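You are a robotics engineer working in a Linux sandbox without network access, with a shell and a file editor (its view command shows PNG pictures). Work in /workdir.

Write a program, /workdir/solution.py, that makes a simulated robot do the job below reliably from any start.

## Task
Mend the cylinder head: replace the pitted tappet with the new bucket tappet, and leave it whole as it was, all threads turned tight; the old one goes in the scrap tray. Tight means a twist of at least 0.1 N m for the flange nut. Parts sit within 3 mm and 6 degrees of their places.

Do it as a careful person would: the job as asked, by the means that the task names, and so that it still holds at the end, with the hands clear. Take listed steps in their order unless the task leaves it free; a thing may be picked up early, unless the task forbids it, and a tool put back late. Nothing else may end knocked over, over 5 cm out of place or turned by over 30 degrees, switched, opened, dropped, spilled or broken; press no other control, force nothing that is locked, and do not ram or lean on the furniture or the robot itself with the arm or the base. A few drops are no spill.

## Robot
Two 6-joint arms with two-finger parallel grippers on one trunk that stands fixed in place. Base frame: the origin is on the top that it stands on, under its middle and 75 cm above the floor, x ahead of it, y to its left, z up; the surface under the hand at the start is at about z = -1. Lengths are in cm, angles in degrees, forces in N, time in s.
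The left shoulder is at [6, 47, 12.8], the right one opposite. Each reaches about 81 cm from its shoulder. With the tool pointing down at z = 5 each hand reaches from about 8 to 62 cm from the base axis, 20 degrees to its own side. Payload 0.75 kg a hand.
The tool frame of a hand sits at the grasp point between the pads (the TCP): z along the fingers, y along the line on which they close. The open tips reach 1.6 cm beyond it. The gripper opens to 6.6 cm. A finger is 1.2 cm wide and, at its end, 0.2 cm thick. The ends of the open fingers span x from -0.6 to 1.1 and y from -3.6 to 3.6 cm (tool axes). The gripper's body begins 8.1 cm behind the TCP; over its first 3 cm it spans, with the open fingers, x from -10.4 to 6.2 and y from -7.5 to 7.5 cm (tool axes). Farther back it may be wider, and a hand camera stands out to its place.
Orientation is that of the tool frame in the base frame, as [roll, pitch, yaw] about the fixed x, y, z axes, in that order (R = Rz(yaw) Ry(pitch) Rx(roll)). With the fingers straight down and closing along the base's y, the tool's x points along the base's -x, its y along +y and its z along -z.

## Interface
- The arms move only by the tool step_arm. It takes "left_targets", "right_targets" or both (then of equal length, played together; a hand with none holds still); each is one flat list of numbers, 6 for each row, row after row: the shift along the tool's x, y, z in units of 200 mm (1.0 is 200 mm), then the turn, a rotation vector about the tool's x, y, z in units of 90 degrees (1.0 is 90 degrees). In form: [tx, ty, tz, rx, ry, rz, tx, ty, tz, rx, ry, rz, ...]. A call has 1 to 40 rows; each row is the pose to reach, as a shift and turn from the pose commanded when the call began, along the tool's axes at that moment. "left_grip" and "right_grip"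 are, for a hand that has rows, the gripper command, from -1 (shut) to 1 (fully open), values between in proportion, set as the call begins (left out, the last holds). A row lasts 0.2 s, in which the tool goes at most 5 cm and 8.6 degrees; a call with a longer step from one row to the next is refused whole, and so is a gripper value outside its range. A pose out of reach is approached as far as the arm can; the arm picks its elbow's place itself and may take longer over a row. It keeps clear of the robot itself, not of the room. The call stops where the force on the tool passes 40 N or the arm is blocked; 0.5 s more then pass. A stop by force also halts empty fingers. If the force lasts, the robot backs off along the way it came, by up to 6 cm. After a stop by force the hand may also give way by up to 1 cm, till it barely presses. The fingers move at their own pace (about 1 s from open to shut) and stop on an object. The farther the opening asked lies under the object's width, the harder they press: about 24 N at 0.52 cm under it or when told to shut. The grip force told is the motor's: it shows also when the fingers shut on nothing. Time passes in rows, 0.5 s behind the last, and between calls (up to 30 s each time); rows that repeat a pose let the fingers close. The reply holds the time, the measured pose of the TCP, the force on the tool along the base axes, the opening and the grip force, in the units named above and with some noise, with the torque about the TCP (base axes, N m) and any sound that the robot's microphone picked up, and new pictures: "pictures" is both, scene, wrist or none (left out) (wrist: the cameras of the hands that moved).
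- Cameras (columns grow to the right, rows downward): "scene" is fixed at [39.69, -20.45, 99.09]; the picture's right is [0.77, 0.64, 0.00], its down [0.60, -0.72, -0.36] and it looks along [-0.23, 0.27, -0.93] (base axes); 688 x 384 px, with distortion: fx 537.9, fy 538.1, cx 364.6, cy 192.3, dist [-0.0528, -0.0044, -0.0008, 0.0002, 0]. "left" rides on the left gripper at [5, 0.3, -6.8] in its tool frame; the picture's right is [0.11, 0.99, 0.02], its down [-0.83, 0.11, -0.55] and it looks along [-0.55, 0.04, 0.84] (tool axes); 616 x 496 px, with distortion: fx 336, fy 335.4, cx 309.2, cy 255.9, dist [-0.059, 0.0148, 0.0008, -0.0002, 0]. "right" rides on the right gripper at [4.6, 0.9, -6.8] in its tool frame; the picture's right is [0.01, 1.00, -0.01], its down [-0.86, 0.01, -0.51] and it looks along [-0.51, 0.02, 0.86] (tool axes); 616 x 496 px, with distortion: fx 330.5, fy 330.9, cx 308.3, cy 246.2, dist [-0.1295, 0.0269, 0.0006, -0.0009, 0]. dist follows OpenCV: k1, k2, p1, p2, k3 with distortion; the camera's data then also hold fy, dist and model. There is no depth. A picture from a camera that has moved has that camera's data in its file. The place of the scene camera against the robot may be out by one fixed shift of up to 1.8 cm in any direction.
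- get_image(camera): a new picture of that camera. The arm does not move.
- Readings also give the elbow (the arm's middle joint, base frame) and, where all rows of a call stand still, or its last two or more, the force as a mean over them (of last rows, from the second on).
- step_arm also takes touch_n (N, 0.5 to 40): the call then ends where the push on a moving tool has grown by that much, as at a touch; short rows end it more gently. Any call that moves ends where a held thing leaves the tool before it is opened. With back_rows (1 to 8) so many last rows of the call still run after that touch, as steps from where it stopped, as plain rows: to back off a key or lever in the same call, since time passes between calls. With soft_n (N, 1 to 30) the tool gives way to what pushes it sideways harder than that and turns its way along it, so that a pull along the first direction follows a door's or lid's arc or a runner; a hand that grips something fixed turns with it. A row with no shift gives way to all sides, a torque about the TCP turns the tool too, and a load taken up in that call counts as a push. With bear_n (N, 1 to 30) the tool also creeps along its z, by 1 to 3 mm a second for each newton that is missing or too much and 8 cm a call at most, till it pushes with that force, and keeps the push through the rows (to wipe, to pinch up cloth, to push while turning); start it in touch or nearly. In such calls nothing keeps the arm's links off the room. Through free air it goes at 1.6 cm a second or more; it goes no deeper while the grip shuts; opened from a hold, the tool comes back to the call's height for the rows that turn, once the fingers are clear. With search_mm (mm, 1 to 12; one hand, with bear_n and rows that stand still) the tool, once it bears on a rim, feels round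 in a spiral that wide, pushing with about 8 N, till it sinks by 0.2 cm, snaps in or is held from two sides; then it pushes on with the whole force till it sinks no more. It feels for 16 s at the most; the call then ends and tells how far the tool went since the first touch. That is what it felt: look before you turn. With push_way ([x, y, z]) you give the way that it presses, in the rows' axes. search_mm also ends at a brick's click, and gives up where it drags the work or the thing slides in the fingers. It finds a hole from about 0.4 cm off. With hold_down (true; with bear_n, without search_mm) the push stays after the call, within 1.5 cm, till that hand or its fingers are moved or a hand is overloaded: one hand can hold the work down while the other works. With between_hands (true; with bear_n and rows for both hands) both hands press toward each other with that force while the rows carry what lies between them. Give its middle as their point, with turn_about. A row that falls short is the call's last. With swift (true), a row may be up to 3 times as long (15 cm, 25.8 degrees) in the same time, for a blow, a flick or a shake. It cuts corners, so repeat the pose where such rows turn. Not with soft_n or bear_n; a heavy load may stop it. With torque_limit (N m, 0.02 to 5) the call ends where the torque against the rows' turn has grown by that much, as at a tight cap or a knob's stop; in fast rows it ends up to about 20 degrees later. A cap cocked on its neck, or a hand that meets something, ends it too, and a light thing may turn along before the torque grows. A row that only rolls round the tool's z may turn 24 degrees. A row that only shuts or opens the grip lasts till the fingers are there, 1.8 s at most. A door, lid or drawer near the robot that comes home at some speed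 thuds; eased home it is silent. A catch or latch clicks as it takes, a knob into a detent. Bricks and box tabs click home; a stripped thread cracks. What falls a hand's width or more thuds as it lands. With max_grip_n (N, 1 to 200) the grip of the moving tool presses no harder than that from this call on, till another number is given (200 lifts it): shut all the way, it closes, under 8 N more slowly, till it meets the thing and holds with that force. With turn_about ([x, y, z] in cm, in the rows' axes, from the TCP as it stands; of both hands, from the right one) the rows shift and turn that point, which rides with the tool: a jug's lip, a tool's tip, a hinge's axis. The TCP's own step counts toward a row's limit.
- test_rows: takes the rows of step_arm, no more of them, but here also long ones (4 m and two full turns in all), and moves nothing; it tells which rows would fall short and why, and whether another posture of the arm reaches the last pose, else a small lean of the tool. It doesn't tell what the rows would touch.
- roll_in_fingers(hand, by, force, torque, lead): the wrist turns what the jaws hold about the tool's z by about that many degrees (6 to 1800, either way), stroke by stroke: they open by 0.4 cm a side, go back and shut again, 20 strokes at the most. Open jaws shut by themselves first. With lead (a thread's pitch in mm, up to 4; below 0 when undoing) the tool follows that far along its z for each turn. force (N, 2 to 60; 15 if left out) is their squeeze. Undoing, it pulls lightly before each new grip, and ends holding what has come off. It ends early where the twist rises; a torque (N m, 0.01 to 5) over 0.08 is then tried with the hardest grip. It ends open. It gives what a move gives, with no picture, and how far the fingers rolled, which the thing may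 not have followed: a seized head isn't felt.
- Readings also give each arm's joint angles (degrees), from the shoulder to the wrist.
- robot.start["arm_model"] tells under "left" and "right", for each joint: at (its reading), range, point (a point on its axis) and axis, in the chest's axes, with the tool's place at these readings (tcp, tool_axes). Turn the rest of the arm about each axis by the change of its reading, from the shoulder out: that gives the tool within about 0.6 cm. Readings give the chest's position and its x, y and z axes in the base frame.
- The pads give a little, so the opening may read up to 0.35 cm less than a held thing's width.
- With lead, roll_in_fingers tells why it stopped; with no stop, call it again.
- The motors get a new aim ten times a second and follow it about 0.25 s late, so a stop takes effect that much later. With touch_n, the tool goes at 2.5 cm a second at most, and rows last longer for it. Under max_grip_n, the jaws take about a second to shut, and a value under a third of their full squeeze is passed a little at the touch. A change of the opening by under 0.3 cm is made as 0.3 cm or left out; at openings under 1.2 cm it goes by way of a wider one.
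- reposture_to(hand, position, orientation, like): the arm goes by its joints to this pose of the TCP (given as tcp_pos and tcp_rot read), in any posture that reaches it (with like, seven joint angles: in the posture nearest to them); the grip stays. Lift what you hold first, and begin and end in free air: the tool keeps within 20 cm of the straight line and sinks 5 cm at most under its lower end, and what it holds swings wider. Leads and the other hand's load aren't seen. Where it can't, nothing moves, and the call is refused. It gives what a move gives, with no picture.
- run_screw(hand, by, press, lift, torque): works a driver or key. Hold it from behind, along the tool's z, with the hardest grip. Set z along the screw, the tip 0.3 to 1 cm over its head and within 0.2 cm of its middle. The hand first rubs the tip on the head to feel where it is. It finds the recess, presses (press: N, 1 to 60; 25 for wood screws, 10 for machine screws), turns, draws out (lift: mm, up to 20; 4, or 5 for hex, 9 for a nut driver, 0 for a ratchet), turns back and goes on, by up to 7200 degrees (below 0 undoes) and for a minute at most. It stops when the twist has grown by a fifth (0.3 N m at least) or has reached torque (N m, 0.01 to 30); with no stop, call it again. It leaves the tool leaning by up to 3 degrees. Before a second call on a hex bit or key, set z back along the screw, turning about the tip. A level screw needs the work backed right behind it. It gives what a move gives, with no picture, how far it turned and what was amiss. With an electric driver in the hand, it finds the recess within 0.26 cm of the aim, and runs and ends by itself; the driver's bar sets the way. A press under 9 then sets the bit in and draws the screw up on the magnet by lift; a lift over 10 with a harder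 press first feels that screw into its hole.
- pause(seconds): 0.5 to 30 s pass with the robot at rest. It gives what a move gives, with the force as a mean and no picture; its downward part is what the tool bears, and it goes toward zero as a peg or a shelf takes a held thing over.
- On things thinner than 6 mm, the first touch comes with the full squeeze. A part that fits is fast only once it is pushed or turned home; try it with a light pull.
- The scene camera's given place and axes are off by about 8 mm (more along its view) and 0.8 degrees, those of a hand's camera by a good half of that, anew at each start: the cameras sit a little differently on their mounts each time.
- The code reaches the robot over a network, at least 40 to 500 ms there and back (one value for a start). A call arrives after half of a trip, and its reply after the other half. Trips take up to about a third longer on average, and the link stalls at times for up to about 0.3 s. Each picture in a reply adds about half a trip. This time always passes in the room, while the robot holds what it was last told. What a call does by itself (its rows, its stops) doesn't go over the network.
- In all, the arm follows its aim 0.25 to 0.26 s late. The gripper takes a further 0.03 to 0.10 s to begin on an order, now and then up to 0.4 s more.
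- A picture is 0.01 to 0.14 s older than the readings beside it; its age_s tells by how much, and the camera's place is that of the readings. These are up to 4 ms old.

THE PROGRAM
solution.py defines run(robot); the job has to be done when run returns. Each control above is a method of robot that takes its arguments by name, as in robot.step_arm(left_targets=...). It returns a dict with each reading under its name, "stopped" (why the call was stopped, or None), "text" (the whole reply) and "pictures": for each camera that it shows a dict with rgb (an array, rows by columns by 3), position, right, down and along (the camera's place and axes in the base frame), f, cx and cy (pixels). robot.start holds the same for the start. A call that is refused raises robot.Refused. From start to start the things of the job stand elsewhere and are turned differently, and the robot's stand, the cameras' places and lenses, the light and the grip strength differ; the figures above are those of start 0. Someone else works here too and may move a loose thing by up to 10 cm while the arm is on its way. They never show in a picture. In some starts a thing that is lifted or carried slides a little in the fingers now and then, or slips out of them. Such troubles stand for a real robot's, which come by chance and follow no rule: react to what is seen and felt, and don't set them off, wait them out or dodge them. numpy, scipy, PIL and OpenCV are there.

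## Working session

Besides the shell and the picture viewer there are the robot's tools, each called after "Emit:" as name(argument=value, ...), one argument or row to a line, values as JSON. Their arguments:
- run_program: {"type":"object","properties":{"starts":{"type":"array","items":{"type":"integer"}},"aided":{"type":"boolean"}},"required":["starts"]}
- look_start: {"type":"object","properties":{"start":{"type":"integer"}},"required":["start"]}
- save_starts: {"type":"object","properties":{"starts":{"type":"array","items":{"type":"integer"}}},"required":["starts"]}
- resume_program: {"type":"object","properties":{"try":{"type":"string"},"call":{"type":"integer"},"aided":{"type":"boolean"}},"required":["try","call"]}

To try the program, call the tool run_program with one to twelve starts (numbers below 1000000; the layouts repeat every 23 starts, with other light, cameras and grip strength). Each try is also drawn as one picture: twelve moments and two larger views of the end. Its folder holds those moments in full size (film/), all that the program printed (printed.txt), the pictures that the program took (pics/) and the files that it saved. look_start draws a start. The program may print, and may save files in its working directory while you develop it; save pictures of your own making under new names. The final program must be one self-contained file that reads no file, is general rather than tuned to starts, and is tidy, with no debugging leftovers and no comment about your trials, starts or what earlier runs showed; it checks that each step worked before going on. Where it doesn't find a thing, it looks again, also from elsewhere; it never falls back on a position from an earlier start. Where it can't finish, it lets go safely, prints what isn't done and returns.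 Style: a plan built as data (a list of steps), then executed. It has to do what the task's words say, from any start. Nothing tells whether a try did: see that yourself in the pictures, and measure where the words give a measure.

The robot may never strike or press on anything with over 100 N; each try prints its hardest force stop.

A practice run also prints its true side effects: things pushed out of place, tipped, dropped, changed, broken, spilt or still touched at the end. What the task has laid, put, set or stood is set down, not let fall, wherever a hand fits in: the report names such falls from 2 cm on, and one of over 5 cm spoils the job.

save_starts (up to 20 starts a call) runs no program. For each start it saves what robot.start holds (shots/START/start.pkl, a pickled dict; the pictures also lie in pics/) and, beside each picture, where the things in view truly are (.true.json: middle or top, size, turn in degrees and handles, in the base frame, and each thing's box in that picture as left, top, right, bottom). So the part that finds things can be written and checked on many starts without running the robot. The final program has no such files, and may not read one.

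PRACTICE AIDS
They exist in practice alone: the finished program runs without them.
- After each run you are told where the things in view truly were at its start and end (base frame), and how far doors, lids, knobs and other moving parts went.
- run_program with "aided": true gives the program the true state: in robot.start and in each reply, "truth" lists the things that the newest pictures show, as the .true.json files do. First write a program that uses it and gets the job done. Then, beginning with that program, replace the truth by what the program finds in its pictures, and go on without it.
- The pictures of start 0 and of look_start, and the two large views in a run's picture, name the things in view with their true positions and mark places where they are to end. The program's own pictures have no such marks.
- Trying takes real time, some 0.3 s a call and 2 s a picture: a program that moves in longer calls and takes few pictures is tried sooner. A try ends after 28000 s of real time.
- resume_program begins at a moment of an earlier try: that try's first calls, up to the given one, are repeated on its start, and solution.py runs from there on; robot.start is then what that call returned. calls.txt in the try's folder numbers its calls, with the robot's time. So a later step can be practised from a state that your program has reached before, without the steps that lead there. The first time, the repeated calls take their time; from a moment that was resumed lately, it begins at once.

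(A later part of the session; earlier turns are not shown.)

```bash
cd /workdir && cat src/10_geometry.py src/30_arm.py
```

```text
"""Replace the pitted tappet of a cylinder head.

The holes in the head's deck and the fingertips, both seen by the hand cameras, tell where the hands truly are.
Lengths are in cm, angles in degrees unless they are joint vectors (radians), poses are 4 x 4 matrices.
"""
from contextlib import suppress
from dataclasses import dataclass
from functools import partial
from itertools import combinations, permutations, product

import cv2
import numpy as np
from numpy.linalg import inv, norm
from scipy import ndimage
from scipy.spatial.transform import Rotation


class Trouble(Exception):
    """A step did not have the effect it should have."""


MISHAPS = (Trouble, ArithmeticError, LookupError, ValueError, cv2.error)
FITTED, UNSEATED, HELD, LOOSE, LOST = "fitted", "unseated", "held", "loose", "lost"


# ---------------------------------------------------------------------------------------------------- geometry

UP = np.array([0.0, 0.0, 1.0])
FLAT = np.array([1.0, 1.0, 0.0])


def rotation(vector):
    return cv2.Rodrigues(np.asarray(vector, float))[0]


def rotation_vector(matrix):
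    return Rotation.from_matrix(matrix).as_rotvec()


def turn(axis, degrees):
    return rotation(np.eye(3)["xyz".index(axis)] * np.radians(degrees))


def frame(position=(0, 0, 0), axes=np.eye(3)):
    pose = np.eye(4)
    pose[:3, :3], pose[:3, 3] = axes, position
    return pose


def nudge(values):
    """The pose made of a shift and a rotation vector in degrees."""
    return frame(values[:3], rotation(np.radians(values[3:])))


def shifted(pose, shift):
    return frame(pose[:3, 3] + shift, pose[:3, :3])


def down(yaw=0.0, lean=0.0):
    """Tool axes with the fingers down; a positive lean brings the camera over the fingertips."""
    return turn("z", yaw) @ np.diag([-1.0, 1.0, -1.0]) @ turn("y", lean)


def carry(pose, points):
    return np.asarray(points, float) @ pose[:3, :3].T + pose[:3, 3]


def carry_each(poses, points):
    return np.einsum("nij,kj->nki", poses[:, :3, :3], points) + poses[:, None, :3, 3]


def unit(vectors):
    return vectors / (norm(vectors, axis=-1, keepdims=True) + 1e-12)


def wrap(degrees, period=360.0):
    return (degrees + period / 2) % period - period / 2


def bearing(vector):
    return np.degrees(np.arctan2(vector[1], vector[0]))


def yaw_of(pose):
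    return wrap(bearing(pose[:3, 1]) - 90)


def between(a, b):
    """The angle between unit vectors."""
    return np.degrees(np.arccos(np.clip((a * b).sum(axis=-1), -1, 1)))


def tilt_of(pose):
    return between(pose[..., :3, 2], UP)


def fallen(pose):
    return tilt_of(pose) > 45


def askew(a, b):
    return np.degrees(norm(rotation_vector(a[:3, :3] @ b[:3, :3].T)))


def straight(start, goal, pace=3.0):
    """Poses in even steps on the straight way to a goal."""
    shift, twist = goal[:3, 3] - start[:3, 3], rotation_vector(goal[:3, :3] @ start[:3, :3].T)
    count = int(max(norm(shift) / pace, askew(start, goal) / 6)) + 1
    return [frame(start[:3, 3] + part * shift, rotation(part * twist) @ start[:3, :3])
            for part in np.linspace(0, 1, count + 1)[1:]]


def circle(count):
    angles = np.arange(count) * 2 * np.pi / count
    return np.c_[np.cos(angles), np.sin(angles), np.zeros(count)]


def grid(*ranges):
    return np.stack(np.meshgrid(*ranges, indexing="ij"), axis=-1).astype(float)


def block_distance(points, block):
    beyond = np.abs(points[..., :2] - block[:2]) - block[2:4]
    aside = norm(np.maximum(beyond, 0), axis=-1) + np.minimum(beyond.max(axis=-1), 0) - block[4]
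    above = points[..., 2] - block[5]
    return np.hypot(np.maximum(aside, 0), np.maximum(above, 0)) + np.minimum(np.maximum(aside, above), 0)


def rod_distance(points, start, end, radius):
    way = np.subtract(end, start)
    part = np.clip((points - start) @ way / (way @ way), 0, 1)
    return norm(points - start - part[..., None] * way, axis=-1) - radius


def adjust(residuals, spread, start=None, rounds=6):
    """Robust Gauss-Newton fit. Residuals are in units of their noise; each value has a zero-mean prior."""
    spread = np.asarray(spread, float)
    values = np.zeros(len(spread)) if start is None else np.array(start, float)
    for _ in range(rounds):
        errors = residuals(values)
        slopes = np.array([(residuals(values + step) - errors) / 1e-4 for step in 1e-4 * np.eye(len(values))])
        weight = np.ones(len(errors))
        for _ in range(8):
            normal = (slopes * weight) @ slopes.T + np.diag(spread ** -2)
            change = -np.linalg.solve(normal, slopes @ (weight * errors) + values / spread ** 2)
            weight = 1 / (1 + ((errors + change @ slopes) / 2) ** 2)
        values = values + change
        if np.abs(change).max() < 2e-3:
            break
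    return values


# ---------------------------------------------------------------------------------------------------- arms

OPEN = 6.6
TIP = 1.6
PAD = np.array([0.3, 0.0, TIP - 0.45])
# Outline of a fingertip as its camera sees it, in tool axes with y counted from the gripping face.
FINGER = np.array([[1.16, 0.88, 0], [0.845, 0.166, TIP], [0.845, 0, TIP], [-0.152, 0, TIP], [-0.717, 0.15, 0]])


def pad_at(point, yaw, lean):
    """The pose of the tool that has a point between the ends of its pads."""
    return frame(point, down(yaw, lean)) @ frame(-PAD)


def raised(pose, distance):
    """A pose of the tool moved upward along the faces of its pads."""
    return shifted(pose, distance * unit(UP - pose[2, 1] * pose[:3, 1]))


def finger_edges(opening):
    parts = polyline(FINGER[:2], 0.16), polyline(FINGER[2:], 0.16)
    points = np.vstack([part[0] for part in parts]) + [0, opening / 2, 0]
    tangents = np.vstack([part[1] for part in parts])
    return np.r_[points, points * [1, -1, 1]], np.r_[tangents, tangents * [-1, 1, -1]]


def finger_mask(view, eye):
    """The pixels that the fingers cover."""
    back = np.linspace(0, 3.4, 18)[:, None]
    outline = np.r_[FINGER[1] + back[::-1] * (FINGER[0] - FINGER[1]), FINGER[2:3],
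                    FINGER[3] + back * (FINGER[4] - FINGER[3])] + [0, view.opening / 2, 0]
    mask = np.zeros(view.grey.shape, np.uint8)
    for side in (-1, 1):
        pixels = view.project(outline * [1, side, 1], eye)
        pixels = pixels[pixels[:, 0] > -999]
        beyond = [pixels[-1] + [0, 900], pixels[0] + [900 * side, 900], pixels[0] + [900 * side, 0]]
        cv2.fillPoly(mask, [np.r_[pixels, beyond].astype(np.int32)], 255)
    return cv2.dilate(mask, np.ones((5, 5)))


class Chain:
    """The kinematics of one arm."""
    USED = [0, 1, 3, 4, 5, 6]

    def __init__(self, model, chest):
        self.zero = np.radians(np.array(model["at"])[self.USED])
        self.limits = np.radians(np.array(model["range"])[self.USED])
        self.points = np.array(model["point"])[self.USED] + chest
        self.axes = unit(np.array(model["axis"])[self.USED])
        self.tool = frame(model["tcp"] + chest, Rotation.from_matrix(np.array(model["tool_axes"]).T).as_matrix())

    def links(self, joints):
        poses = [np.eye(4)]
        for axis, point, angle in zip(self.axes, self.points, joints - self.zero):
            axes = rotation(axis * angle)
            poses.append(poses[-1] @ frame(point - axes @ point, axes))
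        return poses[1:]

    def pose(self, joints):
        return self.links(joints)[-1] @ self.tool

    def solve(self, goal, joints, still=()):
        """Joints for a pose; with some joints kept still, the position goes before the orientation."""
        joints = joints.copy()
        weight = np.repeat([1.0, 2.0 if still else 20.0], 3)
        free = [j for j in range(6) if j not in still]
        for _ in range(40):
            links = self.links(joints)
            pose = links[-1] @ self.tool
            axes = np.array([link[:3, :3] @ axis for link, axis in zip(links, self.axes)])
            levers = pose[:3, 3] - np.array([carry(link, point) for link, point in zip(links, self.points)])
            slopes = (np.c_[np.cross(axes, levers), axes] * weight)[free]
            error = np.r_[goal[:3, 3] - pose[:3, 3], rotation_vector(goal[:3, :3] @ pose[:3, :3].T)] * weight
            step = np.linalg.solve(slopes @ slopes.T + 0.01 * np.eye(len(free)), slopes @ error)
            joints[free] += step * min(1.0, 0.3 / (np.abs(step).max() + 1e-12))
            if np.abs(step).max() < 1e-5:
                break
        return joints

    def strain(self, poses):
        """How near poses bring the arm to its limits: 0 at ease, 1 at a limit."""
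        shoulder, elbow, wrist = self.points[[1, 2, 4]]
        fingers, closing = poses[:, :3, 2], poses[:, :3, 1]
        reach = poses[:, :3, 3] - norm(self.tool[:3, 3] - wrist) * fingers - shoulder
        stretch = norm(reach, axis=1) / (norm(elbow - shoulder) + norm(wrist - elbow))
        slope = np.arcsin(unit(reach)[:, 2:]) - np.arccos(np.minimum(stretch, 1))[:, None]
        forearm = np.cos(slope) * unit(reach * FLAT) + np.sin(slope) * UP
        hinge = unit(np.cross(forearm, fingers))
        bend, roll = between(forearm, fingers), between(hinge, closing)
        twist = between(hinge, unit(np.cross(UP, reach)))
        body = carry_each(poses, grid([-4.3, 4.3], [-7.5, 0, 7.5], [-7]).reshape(-1, 3))
        gap = rod_distance(body, shoulder * FLAT, shoulder - 2 * UP, 9.0).min(axis=1)
        return np.max([0 * bend, (stretch - 0.88) / 0.105, (bend - 105) / 19, (35 - bend) / 25, (roll - 140) / 30,
                       (twist - 50) / 70, (22 - norm(reach * FLAT, axis=1)) / 10, 1 - gap / 2.5], axis=0) ** 4


class Arm:
    """One arm, moved by its true pose: the readings corrected by joint offsets and by the newest look."""
    SHOULDER = 1
    LEAST_MOVE = np.radians([0.03, 0.05, 0.05, 0.08, 0.06, 0.3])

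    def __init__(self, robot, side):
        self.robot, self.side = robot, side
        self.chain = Chain(robot.start["arm_model"][side], np.array(robot.start["chest position"]))
        self.base = self.chain.points[self.SHOULDER]
        self.sign = np.sign(self.base[1])
        self.play = np.radians([0.14, 1.05, 0.42, 0.15, 0.2, 0.17])
        self.wound = np.zeros(6)
        self.bias, self.fix = np.zeros(6), np.eye(4)
        self.eye = self.told_eye = self.view = None
        self.load = self.in_hand = self.held_width = None
        self.take(robot.start)

    @property
    def pose(self):
        return self.fix @ self.chain.pose(self.joints + self.bias)

    @property
    def position(self):
        return self.pose[:3, 3]

    @property
    def yaw(self):
        return yaw_of(self.pose)

    @property
    def push(self):
        return self.reading("contact_force")[2]

    @property
    def keeps_aim(self):
        return "commanded pose is now the measured" not in self.reply["text"]

    def reading(self, name):
        return np.array(self.reply[f"{self.side}_{name}"])

    def take(self, reply):
        self.reply = reply
        read = frame(self.reading("tcp_pos"), Rotation.from_euler("xyz", self.reading("tcp_rot"), True).as_matrix())
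        self.joints = self.chain.solve(read, np.radians(self.reading("joint angles")[Chain.USED]))
        self.opening = float(self.reading("opening"))
        self.view = View(reply["pictures"][self.side]) if self.side in (reply.get("pictures") or {}) else None
        if self.view:
            if self.eye is None:
                self.eye = self.told_eye = inv(read) @ self.view.pose
            self.view.arm, self.view.joints, self.view.opening = self, self.joints, self.opening
            self.place_view(self.view, self.fix)
        if self.load:
            self.load.pose = self.pose @ self.in_hand
            self.load.last_held = self.load.position
            if self.opening < self.held_width - 0.7:
                part, self.load = self.load, None
                part.state = LOST
                raise Trouble(f"the {part.name} slipped out of the fingers")
        return reply

    def place_view(self, view, fix=np.eye(4)):
        view.tool = fix @ self.chain.pose(view.joints + self.bias)
        view.pose, view.covered = view.tool @ self.eye, finger_mask(view, self.eye)

    def joints_for(self, goal, near=None, still=()):
        near = self.joints if near is None else near
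        return self.chain.solve(inv(self.fix) @ goal, near + self.bias, still) - self.bias

    def send(self, steps, grip=None, look=False, **options):
        rows = [np.r_[step[:3, 3] / 20, np.degrees(rotation_vector(step[:3, :3])) / 90] for step in steps]
        options[f"{self.side}_targets"] = [round(float(value), 6) for value in np.ravel(rows)]
        if grip is not None:
            options[f"{self.side}_grip"] = float(np.clip(2 * grip / OPEN - 1, -1, 1))
        if look:
            options["pictures"] = "wrist"
        try:
            return self.take(self.robot.step_arm(**options))
        except self.robot.Refused as refusal:
            raise Trouble(f"a move of the {self.side} arm was refused ({refusal})") from refusal

    def stay(self, rows=1, **options):
        before = self.joints
        reply = self.send([np.eye(4)] * rows, **options)
        self.wound = (self.wound + before - self.joints) * (self.keeps_aim and "bear_n" not in options)
        return reply

    def follow(self, poses, still=(), pressing=False, **options):
        """Go through poses, a row for each, leading each joint by the play that its friction leaves."""
        while len(poses) > 38:
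            reply, poses = self.follow(poses[:30], grip=options.get("grip")), poses[30:]
            if reply["stopped"]:
                return reply
        first, count = self.joints, len(poses)
        joints, wound, aims = first, self.wound, []
        for pose in poses:
            change = self.joints_for(pose, joints, still) - joints
            moving = np.abs(change) * count > self.LEAST_MOVE
            wound = np.where(moving, np.sign(change) * self.play, np.clip(wound, -self.play / 2, self.play / 2))
            if count > 1 and not aims:
                aims.append(self.chain.pose(joints + wound))
            joints = joints + change
            aims.append(self.chain.pose(joints + wound))
        reply = self.send(inv(self.chain.pose(first + self.wound)) @ np.array(aims + aims[-1:]), **options)
        left = joints + wound - self.joints
        moved = moving & ((np.abs(self.joints - first) > np.radians(0.1)) | (count > 3))
        if not self.keeps_aim:
            self.wound = np.zeros(6)
        elif pressing and not reply["stopped"]:
            self.wound = left
        else:
            if count <= 2 and not reply["stopped"]:
                reversed_now = moved & (np.sign(wound) * self.wound < -0.2 * self.play)
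                learnt = np.clip(left * np.sign(wound), 0.3 * self.play, 1.7 * self.play + 0.002)
                self.play = np.where(reversed_now, 0.85 * self.play + 0.15 * learnt, self.play)
            self.wound = np.where(moved, np.sign(wound) * self.play, np.clip(left, -self.play, self.play))
        return reply

    def move(self, goal, pace=3.0, **options):
        """Go straight to a pose; the shoulder, which has the most play, takes no part in a slight move."""
        slight = (abs(self.joints_for(goal) - self.joints)[self.SHOULDER] < np.radians(0.45)
                  and norm(goal[:3, 3] - self.position) < 5)
        return self.follow(straight(self.pose, goal, pace), (self.SHOULDER,) if slight else (), **options)

    def arc(self, start, goal, height, pull):
        """Poses on a way round the shoulder that keeps over a height and never overwinds the wrist."""
        ends = []
        for pose in (start, goal):
            reach = (pose[:3, 3] - self.base) * FLAT
            heading = wrap(bearing(reach) + 45 * self.sign) - 45 * self.sign
            axes = turn("z", -heading) @ pose[:3, :3]
            tilt = np.degrees(rotation_vector(axes @ down(yaw_of(axes)).T))
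            ends.append(np.r_[heading, yaw_of(axes), norm(reach), max(pose[2, 3], height), tilt])
        change = ends[1] - ends[0]
        length = norm([np.radians(change[0]) * max(end[2] for end in ends), abs(change[2]) + 3 * pull, change[3]])
        poses = []
        for part in np.linspace(0, 1, int(max(length / 3, (abs(change[:2].sum()) + norm(change[4:])) / 6)) + 2):
            heading, yaw, radius, level, *tilt = ends[0] + part * change
            poses.append(frame(self.base * FLAT, turn("z", heading))
                         @ frame([radius - pull * np.sin(np.pi * part), 0, level], rotation(np.radians(tilt)) @ down(yaw)))
        return poses

    def spin(self, degrees, rise=0.0, pace=23.9, **options):
        """Set the grip, then roll about the tool's axis, anticlockwise as seen from above."""
        parts = np.linspace(0, 1, int(np.ceil(abs(degrees) / pace)) + 1)
        steps = [frame([0, 0, -rise * part], turn("z", -degrees * part)) for part in parts]
        aim = self.chain.pose(self.joints + self.wound) @ steps[-1]
        reply = self.send(steps, **options)
        self.wound = np.clip(self.chain.solve(aim, self.joints) - self.joints, -self.play, self.play) * self.keeps_aim
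        return reply

    def settle(self, goal, within=0.06, height=0.2, tries=6):
        """Repeat a short move until the tool rests close enough to the goal, or on something above it."""
        for _ in range(tries):
            miss = goal[:3, 3] - self.position
            if miss[2] < 0 and self.push > 24:
                self.move(shifted(self.pose, 0.1 * UP))
                break
            if norm(miss[:2]) < within and abs(miss[2]) < height and askew(goal, self.pose) < 0.6 + 10 * within:
                break
            self.move(goal)
```

```bash
cd /workdir && cat src/45_shapes.py; cat dev/exp13.py; cat dev/sum.sh dev/tr.sh
```

```text
# ---------------------------------------------------------------------------------------------------- loose parts

class Shape:
    """The form of a part, made of convex prisms; its origin is in the middle of its top face."""

    def __init__(self, size):
        self.size = size
        self.points, self.tangents, self.faces = np.zeros((0, 3)), np.zeros((0, 3)), np.zeros((0, 2, 3))
        self.solids = []

    def edge(self, points, tangents, faces=np.zeros((2, 3))):
        """Add an edge; one between two given faces of a round side shows only where it is the outline."""
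        self.points, self.tangents = np.r_[self.points, self.size * points], np.r_[self.tangents, tangents]
        self.faces = np.r_[self.faces, np.broadcast_to(faces, (len(points), 2, 3))]
        return self

    def keep(self, chosen):
        self.points, self.tangents, self.faces = self.points[chosen], self.tangents[chosen], self.faces[chosen]

    def ring(self, points):
        return self.edge(points, unit(np.roll(points, -1, axis=0) - np.roll(points, 1, axis=0)))

    def prism(self, corners, reach, spacing):
        reach = np.array(reach, float)
        sides = unit(np.cross(np.roll(corners, -1, axis=0) - corners, reach))
        sides *= np.sign(sides[0] @ (corners[0] - corners.mean(axis=0)))
        normals = np.r_[sides, [-unit(reach), unit(reach)]]
        self.solids.append((normals, self.size * (normals * np.r_[corners, corners[:1], corners[:1] + reach]).sum(1)))
        rounded = len(corners) > 8
        for end in (corners, corners + reach):
            self.ring(end) if rounded else self.edge(*polyline(np.r_[end, end[:1]], spacing))
        for k, corner in enumerate(corners if norm(reach) > 0.5 else []):
            self.edge(*polyline([corner, corner + reach], spacing), sides[[k - 1, k]] * rounded)
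        return self

    def seen(self, pose, view):
        """The edge points and tangents, in the part's axes, that neither the part nor the head hides from a view."""
        sight = carry(inv(pose), view.pose[:3, 3]) - self.points
        index = np.nonzero(np.einsum("nkj,nj->nk", self.faces, sight).prod(axis=1) <= 0)[0]
        for normals, offsets in self.solids:
            rate = sight[index] @ normals.T + 1e-9
            part = (offsets - 0.02 - self.points[index] @ normals.T) / rate
            index = index[np.where(rate > 0, part, 1).min(axis=1) <= np.where(rate < 0, part, 0).max(axis=1)]
        if view.head:
            index = index[~view.head.hides(carry(pose, self.points[index]), view.pose[:3, 3])]
        return self.points[index], self.tangents[index]


def edge_scores(view, maps, shape, pose, shifts, most=2000):
    """How well the edges of a shape, moved by each of the shifts, agree with a view at so many points at the most."""
    points, tangents = (each[::len(each) // most + 1] for each in shape.seen(pose, view))
    points = carry(pose, points)
    normals = view.outline(points, tangents @ pose[:3, :3].T)[1]
    direction = np.round(bearing(normals.T) / 15).astype(int) % 12
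    pixels = view.project(points + shifts[:, None])
    shown = view.shows(pixels)
    column, row = np.moveaxis(np.round(pixels).astype(int) * shown[..., None], -1, 0)
    return (maps[direction, row, column] * shown).sum(axis=1) / np.maximum(shown.sum(axis=1), 10 + 0.5 * len(points))


def explained(view, maps, shape, pose):
    """How much of a view's edges a shape accounts for; edges that fall together count once."""
    points, tangents = shape.seen(pose, view)
    ends = np.stack([view.project(carry(pose, points + reach * tangents)) for reach in (-0.15, 0.15)], axis=1)
    directions = np.full(view.grey.shape, 255, np.uint8)
    for a, b in sorted(np.round(8 * ends[view.shows(ends).all(axis=1)]).astype(int), key=lambda e: norm(e[1] - e[0])):
        cv2.line(directions, a, b, round(bearing(b - a) / 15 + 6) % 12, 3, shift=3)
    rows, columns = np.nonzero(directions < 255)
    return maps[directions[rows, columns], rows, columns].sum()


def search(views, shape, poses, spots, promise, tolerance=0.0):
    """Likely poses of a part, best first: it lies in one of the poses, moved to a promising one of a grid of spots."""
    step = norm(spots[1, 0] - spots[0, 0])
    flat = spots.reshape(-1, 3)
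    tiles = np.unique(np.floor((flat - flat[0]) / 5) @ [1000, 1, 0.1], return_inverse=True)[1]
    total, best, kinds = np.zeros(spots.shape[:2]), np.zeros(len(flat)), np.zeros(len(flat), int)
    for view in views:
        distance = view.pose[2, 3] - flat[:, 2].min()
        maps = view.edge_maps(int(np.clip(0.7 * step * view.focal[0] / distance, 2, 4)))
        pixels = view.project(flat + poses[0][:3, 3])
        likely = promise(flat, view)
        shown = view.shows(pixels) & (likely > 0.15)
        busy = shown & (view.sample(pixels, cv2.blur(maps.max(axis=0) ** 2, (81, 81))) > 0.04)
        scores = np.zeros((len(poses), len(flat)))
        for tile in np.unique(tiles[busy]):
            index = np.nonzero(busy & (tiles == tile))[0]
            middle = flat[index].mean(axis=0)
            scores[:, index] = [edge_scores(view, maps, shape, shifted(pose, middle), flat[index] - middle, 90)
                                for pose in poses]
        scores += 0.3 * (likely - 0.6)
        kinds, best = np.where(scores.max(axis=0) > best, scores.argmax(axis=0), kinds), np.maximum(best, scores.max(0))
        near = ndimage.maximum_filter(scores.max(axis=0).reshape(total.shape), 2 * round(tolerance / step) + 1)
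        total += shown.reshape(total.shape) * np.maximum(near - 0.55, -0.15)
    peaks = (total == ndimage.maximum_filter(total, round(1.5 / step))) & (total > 0)
    labels, count = ndimage.label(peaks)
    places = ndimage.maximum_position(best, labels.ravel(), range(1, count + 1)) if count else []
    found = [(total.flat[place[0]], shifted(poses[kinds[place]], flat[place])) for place in places]
    return sorted(found, key=lambda item: -item[0])


def fit_shape(view, shape, pose, spread, axes=np.eye(3)):
    """Draw a pose onto a view's edges and tell how well it agrees; spread is how far it may shift and turn."""
    def moved(values):
        return pivot @ nudge(values) @ inv(pivot) @ pose

    pivot, values = frame(pose[:3, 3], axes), np.zeros(6)
    for reach in (4, 2, 1.5):
        points, tangents = shape.seen(moved(values), view)
        pixels, normals = view.outline(carry(moved(values), points), tangents @ moved(values)[:3, :3].T)
        edge, strength = view.edges(pixels, normals, reach)
        weight = view.shows(pixels) * strength / (strength + 8) / (0.2 + 0.15 * reach)
        values = adjust(lambda v: ((view.project(carry(moved(v), points)) - edge) * normals).sum(axis=1) * weight,
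                        spread, values, rounds=2)
    return moved(values), edge_scores(view, view.edge_maps(1), shape, moved(values), np.zeros((1, 3)))[0]


def best_match(view, shape, poses, shifts, penalty=0.0):
    """The one of all poses, each moved by each shift, that agrees best with a view."""
    maps = view.edge_maps(3)
    scores = np.array([edge_scores(view, maps, shape, pose, shifts) for pose in poses]) - penalty
    pose, shift = np.unravel_index(scores.argmax(), scores.shape)
    return shifted(poses[pose], shifts[shift])


def nut_shape(size):
    shape = Shape(size).prism(0.74 * circle(6), [0, 0, -1.08], 0.25)
    shape.prism(0.835 * circle(28) - 1.08 * UP, [0, 0, -0.14], 0.25)
    return shape.ring(0.415 * circle(12)).ring(0.415 * circle(12) - 1.22 * UP)


def cap_shape(size):
    corners = np.array([[1, 1, 0], [-1, 1, 0], [-1, -1, 0], [1, -1, 0]]) * [0.816, 2.96, 0]
    shape, sole = Shape(size).prism(corners, [0, 0, -1.73], 0.3), -1.73 * UP
    shape.keep(norm((shape.points / size - sole)[:, 1:], axis=1) > 1.055)
    arch = np.array([turn("x", angle) @ UP for angle in range(-75, 76, 15)])
    for side in (-1, 1):
        shape.edge(arch * [0, 1.055, 0.96] + sole + [0.816 * side, 0, 0], np.cross([1, 0, 0], arch))
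        shape.edge(*polyline(sole + [[-0.816, 1.055 * side, 0], [0.816, 1.055 * side, 0]], 0.3))
        bore = 0.43 * circle(14) + [0, STUD_SPAN * side, 0]
        shape.ring(bore).ring(bore + sole)
    return shape


def tappet_shape(size):
    shape = Shape(size).prism(1.44 * circle(32) - 0.08 * UP, [0, 0, -2.37], 0.5)
    return shape.ring(1.37 * circle(32)).ring(1.37 * circle(32) - 2.53 * UP)


def flange_shape(size):
    return Shape(size).prism(1.86 * circle(24)[:, ::-1] + FLANGE, [-1.25, 0, 0], 0.3)


def shaft_shape(size):
    """The camshaft with its origin on the axis between the bearings and its flange toward -x."""
    ring, fine, along = circle(24)[:, ::-1], circle(360)[:, ::-1], np.array([1.0, 0, 0])
    shape = flange_shape(size)
    for radius, start, end in ((1.06, FLANGE[0], 12.6), (1.38, -5.56, -5.28), (1.38, 5.28, 5.56)):
        shape.prism(radius * ring + start * along, (end - start) * along, 0.3)
    for seat, angle in zip(SEATS, (-120, 0, 120) * 2):
        support = np.maximum(1.44, 0.6 + 1.6 * fine @ turn("x", angle) @ UP)
        lobe = ring / (ring @ fine.T / support).max(axis=1, keepdims=True)
        shape.prism(lobe + (seat - 0.663) * along, 1.326 * along, 0.4)
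    return shape


@dataclass(frozen=True)
class Kind:
    """How parts of one kind are built and handled."""
    form: object
    block: tuple    # half length, half width, rounding and top of an upright block round it
    height: float   # of its origin above the bench
    period: int     # the turn after which it is gripped alike
    width: float    # between the fingers
    opening: float  # of the fingers as they come down beside it
    depth: float    # of the fingertips under its origin
    aside: float    # of its origin along the tool's x
    entry: float    # how far above its place it first meets the head
    lean: int       # the most that the tool may lean when it fits the part
    waist: float    # how far under its origin it is gripped when it has fallen over
    rests: tuple    # its tilt and its turn about its own axis on each face that it can lie on


NUT = Kind(nut_shape, (0, 0, 0.85, 0), 1.22, 60, 1.28, 2.5, 0.75, 0.0, 0.9, 0, 0.9, ((0, 0), (96, 30), (180, 0)))
CAP = Kind(cap_shape, (0.82, 2.96, 0, 0), 1.73, 180, 5.92, OPEN, 1.2, 0.3, 2.63, 16, 0.87, ((0, 0), (90, 0), (180, 0)))
TAPPET = Kind(tappet_shape, (0, 0, 1.45, 0), 2.53, 15, 2.88, 4.1, 0.78, 0.3, 1.47, 24, 1.27, ((0, 0), (90, 0)))
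SHAFT = Kind(shaft_shape, (13.8, 0, 2, 2.05), 1.6, 180, 2.12, 4.4, 1.0, 0.2, 1.0, 16, 0, ((0, 0), (120, 90), (120, -90)))
LEANS = (0, -5, 5, -10, 10, -16, 16, -24, 24, -33, 33)


class Part:
    """A loose part: where it belongs and where it was last known to be."""

    def __init__(self, name, kind, size, home):
        self.name, self.kind, self.size, self.shape = name, kind, size, kind.form(size)
        self.waist = -kind.waist * size * UP
        self.home = self.pose = home
        self.state = FITTED
        self.misses, self.last_held = [], None

    @property
    def position(self):
        return self.pose[:3, 3]

    @property
    def height(self):
        return self.kind.height * self.size

    @property
    def round(self):
        return self.kind.period < 180

    @property
    def steepest(self):
        """How far a hand leans to set it upright; the camshaft has to be rolled over the nose of a lobe."""
        return 42 if self.kind is SHAFT else max(LEANS)

    def note_miss(self):
        """It could not be taken from where it was thought to be; a spot that fails twice is not tried again."""
        self.misses.append(carry(self.pose, self.waist))
        self.state = LOST

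    def laid(self, spot, axes):
        """Its pose when it has these axes and touches a level, with its waist over a spot of that level."""
        lowest = [((self.shape.points - self.waist) @ up).min() for up in (UP, axes[2])]
        return frame(spot + (self.height + self.waist[2] + lowest[0] - lowest[1]) * UP, axes) @ frame(-self.waist)

    def lying(self, tilt, twist):
        """The poses in which it can lie on a face, over the origin."""
        span = 360 if tilt % 180 or self.kind is SHAFT else self.kind.period
        step = {CAP: 7.5, SHAFT: 3}.get(self.kind, 15)
        return [self.laid(np.zeros(3), turn("z", yaw_of(self.pose) + yaw) @ turn("y", tilt) @ turn("z", twist))
                for yaw in np.arange(-span / 2, span / 2, step)]

    def lodgings(self):
        """The poses and the shifts with which it can rest awry on its place: on a bore's mouth, or on its lobes."""
        if self.kind is SHAFT:
            turns = [turn("x", spin) for spin in range(0, 360, 20)]
            shifts = grid(np.arange(-3, 3.1, 0.2), [0], np.arange(0, 1.3, 0.2))
        else:
            turns = [turn("z", yaw) @ turn("y", tilt) for tilt in range(20, 91, 14) for yaw in range(0, 360, 20)]
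            shifts = grid(np.arange(-0.4, 0.5, 0.2), np.arange(-0.4, 0.5, 0.2), [1.0, 1.15])
        return (self.home @ frame(self.waist) @ [frame(axes=axes) for axes in turns] @ frame(-self.waist),
                shifts.reshape(-1, 3) @ self.home[:3, :3].T)

    def swivelled(self, pose):
        """A pose, and others that are turned a little from it about the upright through the waist."""
        step = 3 if not self.round else 0 if self.kind is TAPPET and not fallen(pose) else 12
        waist = carry(pose, self.waist)
        return [frame(waist, turn("z", yaw)) @ frame(-waist) @ pose for yaw in np.unique(step * np.arange(-2, 3))]

    def holds(self, most):
        """Poses of the tool, in the part's axes, that grip it leaning by so much at the most, and their leans."""
        hinge = "x" if self.kind is SHAFT else "y"
        holds = [(down(yaw) @ turn(hinge, lean), TIP - self.kind.depth + 0.004 * abs(lean), lean)
                 for lean in LEANS if abs(lean) <= most for yaw in range(0, 360, self.kind.period)]
        return (np.array([frame(-axes @ [self.kind.aside, 0, along], axes) for axes, along, _ in holds]),
                np.array([lean for _, _, lean in holds]))

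    def waist_holds(self):
        """Poses of the tool, in the part's axes, that grip it as it lies fallen over."""
        if self.kind is SHAFT:
            turns = [down(yaw_of(self.pose) + yaw) @ turn("x", lean)
                     for yaw in (0, 180) for lean in (0, -self.steepest, self.steepest)]
            return inv(self.pose) @ [frame(self.position, axes) @ frame([0, 0.8 * axes[2, 1], 0.1] - PAD) for axes in turns]
        if tilt_of(self.pose) < 135:
            yaws = bearing(self.pose[:3, 2]) + np.arange(0, 360, 30 if self.round else 180)
        else:
            yaws = yaw_of(self.pose) + np.arange(0, 360, self.kind.period) + 30 * self.round
        return inv(self.pose) @ [pad_at(carry(self.pose, self.waist), yaw, lean) for lean in LEANS for yaw in yaws]

    def span(self, hold):
        """How wide it is between the fingers of a hold."""
        if self.round and fallen(self.pose):
            return np.ptp(self.shape.points @ hold[:3, 1])
        return self.kind.width * self.size

    def footprint(self):
        """The centres, in the part's axes, and the radius of discs that cover it."""
        length, width, rounding, _ = self.size * np.array(self.kind.block)
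        end = [length, 0, 0] if length > width else [0, width, 0]
        return np.linspace(-1, 1, int(max(end)) + 1)[:, None] * end + self.waist, rounding + min(length, width)

    def distance(self, points):
        top = carry(self.pose, self.waist) - self.waist
        return block_distance((points - top) @ turn("z", yaw_of(self.pose)), self.size * np.r_[0, 0, self.kind.block])


# development only: the job without screwing on, with parts let go of on purpose on the way
_rng=[None]; _budget=[0]
_send=Arm.send; _note=Hands.note_load
def _note2(self,arm,part):
    _note(self,arm,part); arm.slip=None
    if _budget[0]: _budget[0]=0; arm.slip=1.5+_rng[0].exponential(9)
def _send2(self,steps,grip=None,look=False,**o):
    if self.load and getattr(self,'slip',None) is not None and len(steps)>4:
        steps=np.array(steps); cum=np.cumsum(norm(np.diff(np.r_[np.zeros((1,3)),steps[:,:3,3]],axis=0),axis=1))
        if cum[-1]>self.slip:
            k=max(0,int(np.searchsorted(cum,self.slip))-1); self.slip=None
            _send(self,steps[:k+1]); trace('DROPPING',self.load.name,_JOB[0].head.local(self.position))
            _send(self,list(inv(steps[k])@steps[k+1:k+3]) or [np.eye(4)],grip=self.opening+0.6)
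            return _send(self,[np.eye(4)],grip=0,look=True)
        self.slip-=cum[-1]
    return _send(self,steps,grip,look,**o)
Arm.send=_send2; Hands.note_load=_note2
def _exp(robot):
    job=Repair(robot); trace_job(job)
    _rng[0]=rng=np.random.default_rng(int(np.sum(robot.start['pictures']['scene']['rgb'])))
    T=[Step('take the {} out',Repair.take_off,('new tappet',)),PLAN[18]]; plan=PLAN[:19]+T+[PLAN[19],PLAN[8]]+PLAN[19:22]; failed=set()
    for step in plan:
        if set(step.names[:1])&failed: continue
        _budget[0]=rng.uniform()<(.25 if 'nut' in str(step) else .35 if 'cap' in str(step) else .8 if 'shaft' in str(step) else .6)*('see that' not in str(step))
        m=perform(job,step,6)
        if m:
            trace('GAVE UP',step,m); job.break_off(); failed|=set(step.names[:1])
            if 'shaft' in str(step) or len(failed)>2: break
    job.break_off()
_run=_exp
#!/bin/sh
for d in $(ls -dv /workdir/runs/$1_start*); do echo "== $(basename $d) $(tail -1 $d/trace.txt)"; grep "TROUBLE\|SHORT\|CRASH\|searched\|REFUSED" $d/trace.txt | sed 's/  */ /g' | cut -c1-120 | uniq -f1 -c | sed 's/  */ /g'| head -${2:-8}; grep "passed its limit" $d/raw.txt | cut -d' ' -f1 | tr '\n' ' ' | sed 's/^\(.\)/ force stops at \1/;s/ $/\n/'; done
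#!/bin/sh
# tr.sh run from to
grep -v " look \|  tray \[" /workdir/runs/$1/trace.txt | awk -F'[][]' -v a=$2 -v b=$3 '$2>=a && $2<=b' | sed 's/  */ /g; s/\[ /[/g' | cut -c1-${4:-185}
```

```bash
cd /workdir && cat dev/exp14.py; cat dev/harness.py; ls runs | tail -8; sh dev/tr.sh 031_start68 0 9999 | head -120
```

```text
# development only: how much twist do various grips give on a nut?
def _exp(robot):
    job=Repair(robot); trace_job(job); job.survey()
    def yaw(t):
        job.let_go(t.arm,nut); t.gauge(); return truth(t.arm.reply,'flange nut',nut.position),truth(t.arm.reply,'cam bearing cap',nut.position)
    job.take_off(NUTS[0]); nut=job.parts[NUTS[1]]
    for how in('old','sep6','sep2','steps','steps'):
        t=NutTurner(job,nut,1); t.engage(); arm=t.arm
        goal=shifted(t.on_nut(),-.25*down(t.yaw+20)[:,0]); arm.settle(goal,.13,.18,4); p=arm.position; out=[]
        if how=='old': arm.spin(60,0.02,6,grip=0)
        else:
            arm.stay(grip=0)
            if how=='steps':
                for k in range(12):
                    arm.spin(2); out.append(f"{arm.yaw-t.yaw:.0f}:{arm.reading('torque')[2]:.2f}/{arm.opening:.2f}")
            else: arm.spin(24,0,int(how[3]))
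        trace('TEST',how,p-goal[:3,3],arm.position-p,arm.reading('contact_force'),arm.reading('grasp_force'),arm.opening,arm.reading('torque')[2],*out); trace('TEST',yaw(t))
_run=_exp

# ---- development harness
import pickle, os, time, sys, types, traceback
np.set_printoptions(precision=2, suppress=True, linewidth=200, legacy='1.25')
_CALLS=[0]; _LOG=[]
def trace(*a):
    with open('trace.txt','a') as f: print(f'[{_CALLS[0]}]',*[round(float(x),2) if isinstance(x,(float,np.floating)) else x for x in a],file=f)
class Counting:
    def __init__(s,robot): s.r=robot; s.start=robot.start; s.Refused=robot.Refused
    def __getattr__(s,name):
        f=getattr(s.r,name)
        def g(**k):
            try: r=f(**k)
            except s.r.Refused as e:
                trace('REFUSED',name,e); raise
            _CALLS[0]+=1
            h=k.get('hand') or ('left' if 'left_targets' in k else 'right')
            _LOG.append((_CALLS[0],name,k,{a:b for a,b in r.items() if a!='pictures'}))
            with open('raw.txt','a') as o:
                print(_CALLS[0],name,h,{a:(round(b,2) if isinstance(b,float) else b) for a,b in k.items() if 'targets' not in a},r.get('clock'),*[r.get(f'{h}_{n}') for n in('tcp_pos','tcp_rot','contact_force','torque','opening','grasp_force')],r.get('stopped'),
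                  [l for l in r['text'].split('\n') if not l.startswith(('left_','right_','clock','chest','left joints allow','right joints allow'))],file=o)
            return r
        return g
class _P(pickle.Pickler):
    def persistent_id(s,o):
        if isinstance(o,Counting): return 'robot'
        if isinstance(o,Kind): return 'g:'+[n for n in('NUT','CAP','TAPPET','SHAFT') if globals()[n] is o][0]
        if isinstance(o,types.FunctionType) and '<locals>' in o.__qualname__: return 'none'
        if isinstance(o,(type,types.FunctionType)) and globals().get(o.__name__) is o and o.__module__==View.__module__: return 'g:'+o.__name__
        if isinstance(o,np.ndarray) and o.dtype==np.float32 and o.size>100000 and o.ndim>=2 and o.min()>=0 and 20<o.max()<=255.1 and o.shape[2:] in((),(3,)): return ('im',cv2.imencode('.png',np.round(o).astype(np.uint8))[1].tobytes())
class _U(pickle.Unpickler):
    robot=None
    def persistent_load(s,k):
        if isinstance(k,tuple): return cv2.imdecode(np.frombuffer(k[1],np.uint8),-1).astype(np.float32)
        return s.robot if k=='robot' else None if k=='none' else globals()[k[2:]]
def save_state(job,name=None):
    with open(name or f'state_{_CALLS[0]}.pkl','wb') as f: _P(f).dump((job,_CALLS[0]))
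def load_state(path,robot=None):
    u=_U(open(path,'rb')); u.robot=robot; job,_CALLS[0]=u.load(); return job
def truth(reply,name,near=None):
    t=reply.get('truth') or []
    if isinstance(t,dict): t=t.get('things',[])
    t=[x for x in t if x['name']==name]
    if near is not None: t=sorted(t,key=lambda x:norm(np.array(x['centre'])-near))[:1]
    return [(x['centre'],x['yaw'],x.get('tilt')) for x in t]
def dump_log():
    pickle.dump(_LOG,open('log.pkl','wb'))

_VIEWS=[]; _JOB=[None]; _TRUE={}
_NAMES={'nut':'flange nut','cap':'cam bearing cap','aft':'camshaft','new':'bucket tappet','pit':'pitted tappet'}
def _tn(n): return _NAMES[n[:3] if 'tappet' in n else n[-3:]]
def trace_job(job): _JOB[0]=job
def trace_view(v):
    a=v.arm; _VIEWS.append((_CALLS[0],a.side,v.pose,v.tool,v.opening,a.eye,a.load and a.load.name,a.in_hand,{n:(p.pose,p.state) for n,p in _JOB[0].parts.items()}))
def trace_survey(job):
    T={}
    for l in _LOG:
        for t in l[3].get('truth') or []:
            if 'centre' in t: T[t['name'],tuple(t['centre'])]=t
    h=job.head; trace('head',h.position,h.yaw,h.size,'tray',job.bench.tray)
    taps=np.array([t['centre'] for t in T.values() if 'tappet' in t['name'] and t['centre'][2]>5])
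    if len(taps):
        caps=np.array([t['centre'] for t in T.values() if 'cap' in t['name']]); nuts=np.array([t['centre'] for t in T.values() if 'nut' in t['name']])
        P=np.r_[taps,caps,nuts]; L=h.local(P); M=np.array([[x,0] for x in SEATS+BEARINGS]+[[b,y] for b in BEARINGS for y in(-STUD_SPAN,STUD_SPAN)])
        m=M[norm(L[:,None,:2]-M,axis=2).argmin(1)]@[1,1j]; g,o=np.polyfit(m,P[:,:2]@[1,1j],1)
        z=np.mean([taps[:,2].mean()-(TAPPET_TOP-1.265)*h.size,caps[:,2].mean()-(CAP_TOP-.865)*h.size])
        _TRUE['T']=frame(h.position,h.axes)@inv(frame([o.real,o.imag,z],turn('z',np.degrees(np.angle(g)))))
        trace('true shaft yaw',[t['yaw'] for t in T.values() if t['name']=='camshaft'],'true size',abs(g))
    save_state(job,'survey.pkl')
def trace_part(tag,job,view,part,pose,*more):
    h=job.head; c=carry(pose,np.array([-1.585,0,.17])*part.size if part.kind is SHAFT else -part.height/2*UP); out=[]
    if h.covers(c) and part.home is not None: out=['home',h.axes.T@(pose-part.home)[:3,3]]
    else: out=['at',c]
    out+=['tilt',round(between(pose[:3,2],UP),1)]
    if 'T' in _TRUE:
        t=truth(view.arm.reply,_tn(part.name),carry(inv(_TRUE['T']),c))
        if t:
            e=view.tool[:3,:3].T@(c-carry(_TRUE['T'],t[0][0])); dy=wrap(yaw_of(pose)-t[0][1]-yaw_of(_TRUE['T'])-30*(part.kind is NUT),60 if part.kind is NUT else 360)
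            out+=['ERR',e,round(dy) if part.kind is not TAPPET else '','ttilt',t[0][2]]
    trace(tag,part.name,*out,*more)
_run=run
def run(robot):
    robot=Counting(robot)
    try: _run(robot)
    except Exception: trace('CRASH',traceback.format_exc()); print(traceback.format_exc()[-300:])
    finally:
        dump_log(); pickle.dump(_VIEWS,open('views.pkl','wb')); trace('END cpu',time.process_time())
028_start65
028_start66
028_start67
028_start68
029_start68
030_start24
030_start68
031_start68
[29] head [12.95 -7.38 8.21] -96.51 0.96 tray [16.75 -31.5 -0.21]
[29] true shaft yaw [-97.0] true size 0.96
[29] route right [11.37 -3.05 17.17] -66.51 cost 0.01 top 27.91 21
[30] gauge first nut home [0. -0.03 -0.09] tilt 0.1 ERR [0.01 -0.03 0.07] 0 ttilt 0 score 0.72
[34] stroke True [0.13 0.14 -0.19] rise 0.02 turned 59.49 open 1.15 T -0.12 
[37] stroke False [-0.07 -0.02 0.15] rise 0.06 turned 119.04 open 1.15 T -0.01 
[39] stroke False [-0.15 -0.06 0.15] rise 0.1 turned 120.25 open 1.15 T 0.03 
[42] stroke False [-0.07 -0.08 -0.03] rise 0.15 turned 119.44 open 1.15 T -0.05 
[44] stroke False [-0.07 -0.03 -0.07] rise 0.19 turned 119.82 open 1.15 T -0.03 
[46] stroke False [-0.03 0.02 -0.08] rise 0.23 turned 119.92 open 1.15 T -0.02 
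[48] stroke False [-0.02 0.02 -0.08] rise 0.27 turned 119.84 open 1.15 T 0.02 
[50] stroke False [-0.01 0.04 -0.1 ] rise 0.31 turned 120.03 open 1.15 T -0.03 
[52] stroke False [-0.01 0.03 -0.14] rise 0.35 turned 120.13 open 1.15 T -0.03 
[54] stroke False [-0. 0.04 -0.16] rise 0.4 turned 119.94 open 1.15 T -0.03 
[57] stroke False [0.01 0.06 0.08] rise 0.44 turned 118.85 open 1.15 T -0.06 
[59] stroke False [-0.02 0.04 0.08] rise 0.48 turned 119.66 open 1.15 T -0.03 
[61] stroke False [-0.05 0.01 0.09] rise 0.52 turned 120.47 open 1.15 T -0.06 
[63] stroke False [-0.05 0.02 0.1 ] rise 0.56 turned 119.77 open 1.15 T -0.02 
[65] stroke False [-0.03 0.02 0.06] rise 0.6 turned 119.78 open 1.15 T -0.05 
[67] stroke False [-0.1 -0.04 0.07] rise 0.65 turned 120.19 open 1.15 T -0.04 
[68] lift test 0.45 0.01 0.65 -15.6
[71] stroke False [0.01 0.07 0.06] rise 0.69 turned 119.1 open 1.15 T -0.04 
[72] lift test 0.45 0.29 0.69 -6.1
[73] lift test 0.9 0.82 0.69 -6.3
[74] lift test 1.35 1.37 0.69 -4.2
[75] hold first nut home [0.15 -0.07 1.98] tilt 1.3 ERR [-0.04 0.02 0. ] 0 ttilt 1 score 0.58 slid [0.06 -0.02 0.1 ] [0.27 -0.21 0.28]
[75] free_place first nut [-2. -19. 0.56] -37.38 tilt 0.0 room 3.31 cost 0.15
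[75] route right [-1.89 -19.07 7.52] -37.1 cost 0.08 top 18.52 25
[76] hold first nut at [-1.92 -19.41 5.6 ] tilt 0.5 ERR [0.07 0.04 0.02] 0 ttilt 0 score 0.58 slid [0.01 0.01 -0. ] [-0.66 0.22 0.44]
[78] press [-0.04 0.08 -0.15] [-0.9 0.4 17.4] None
[81] sight first nut at [-2. -18.95 -0.2 ] tilt 0.0 ERR [0.01 0.16 0.11] -1 ttilt 0 score 0.78 moved [0.05 -0.03 -0.02]
[81] route right [15.46 -3.52 17.17] -66.51 cost 0.05 top 17.17 17
[82] gauge second nut home [0.01 -0.02 -0.11] tilt 0.1 ERR [0.03 -0.03 0.09] 0 ttilt 0 score 0.72
[90] TEST old [-0.09 0.01 -0.02] [0.48 0.08 0.01] [4.5 12.6 0. ] 22.0 1.15 -0.17
[93] gauge second nut home [-0.02 0.01 -0.1 ] tilt 0.1 ERR [0.01 0.04 0.08] 0 ttilt 0 score 0.75
[93] TEST ([([15.9, -3.7, 12.9], -97.0, 0)], [([13.8, -3.4, 11.5], -97.0, 0)])
[93] route right [15.46 -3.52 17.17] -66.51 cost 0.0 top 17.94 15
[94] gauge second nut home [0.01 -0.02 -0.12] tilt 0.4 ERR [0.03 -0.03 0.1 ] 0 ttilt 0 score 0.77
[99] TEST sep6 [0.03 -0.02 -0.07] [0.14 -0.1 0.03] [-3.9 -15.9 -2. ] 22.1 1.31 -0.15
[102] gauge second nut home [-0. -0.01 -0.1 ] tilt 0.2 ERR [0.04 -0. 0.08] 1 ttilt 0 score 0.7
[102] TEST ([([15.9, -3.7, 12.9], -96.0, 0)], [([13.8, -3.4, 11.5], -97.0, 0)])
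[102] route right [15.46 -3.52 17.17] -66.51 cost 0.0 top 17.97 9
[103] gauge second nut home [0. -0.02 -0.12] tilt 0.2 ERR [0.03 -0.03 0.1 ] -1 ttilt 0 score 0.75
[109] TEST sep2 [0.07 0.08 0.02] [-0.02 -0.09 0.03] [1.8 17.2 2.7] 21.9 1.31 -0.17
[112] gauge second nut home [-0.01 0. -0.1 ] tilt 0.1 ERR [0.03 0. 0.08] 0 ttilt 0 score 0.69
[112] TEST ([([15.9, -3.7, 12.9], -96.0, 0)], [([13.8, -3.4, 11.5], -97.0, 0)])
[112] route right [15.46 -3.52 17.17] -66.51 cost 0.0 top 18.15 8
[113] gauge second nut home [0. -0.02 -0.1 ] tilt 0.2 ERR [0.04 -0.02 0.08] -1 ttilt 0 score 0.77
[132] TEST steps [0.09 -0.01 0.09] [-0.07 0.01 -0.11] [1.8 4.9 -0.2] 22.2 1.29 -0.16 2:-0.18/1.15 3:-0.23/1.15 5:-0.25/1.17 7:-0.25/1.20 9:-0.25/1.20 11:-0.26/1.22 13:-0.19/1.24 15:-0.1
[135] gauge second nut home [0. 0. -0.1] tilt 0.3 ERR [0.03 -0. 0.08] 0 ttilt 0 score 0.78
[135] TEST ([([15.9, -3.7, 12.9], -95.0, 0)], [([13.8, -3.4, 11.5], -97.0, 0)])
[135] route right [15.46 -3.52 17.17] -66.51 cost 0.0 top 17.76 9
[136] gauge second nut home [0. -0.01 -0.1 ] tilt 0.1 ERR [0.03 -0.02 0.08] 0 ttilt 0 score 0.74
[157] TEST steps [0.05 -0.02 -0.02] [0.06 -0.09 0.04] [1.2 5.1 -0.1] 22.4 1.29 -0.18 1:-0.21/1.15 3:-0.22/1.15 5:-0.23/1.17 7:-0.19/1.17 9:-0.22/1.20 11:-0.19/1.22 13:-0.24/1.22 15:-0.1
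[160] gauge second nut home [0. -0. -0.12] tilt 0.0 ERR [0.03 -0. 0.1 ] -1 ttilt 0 score 0.74
[160] TEST ([([15.9, -3.7, 12.9], -93.0, 0)], [([13.8, -3.4, 11.5], -97.0, 0)])
[160] END cpu 16.47
```

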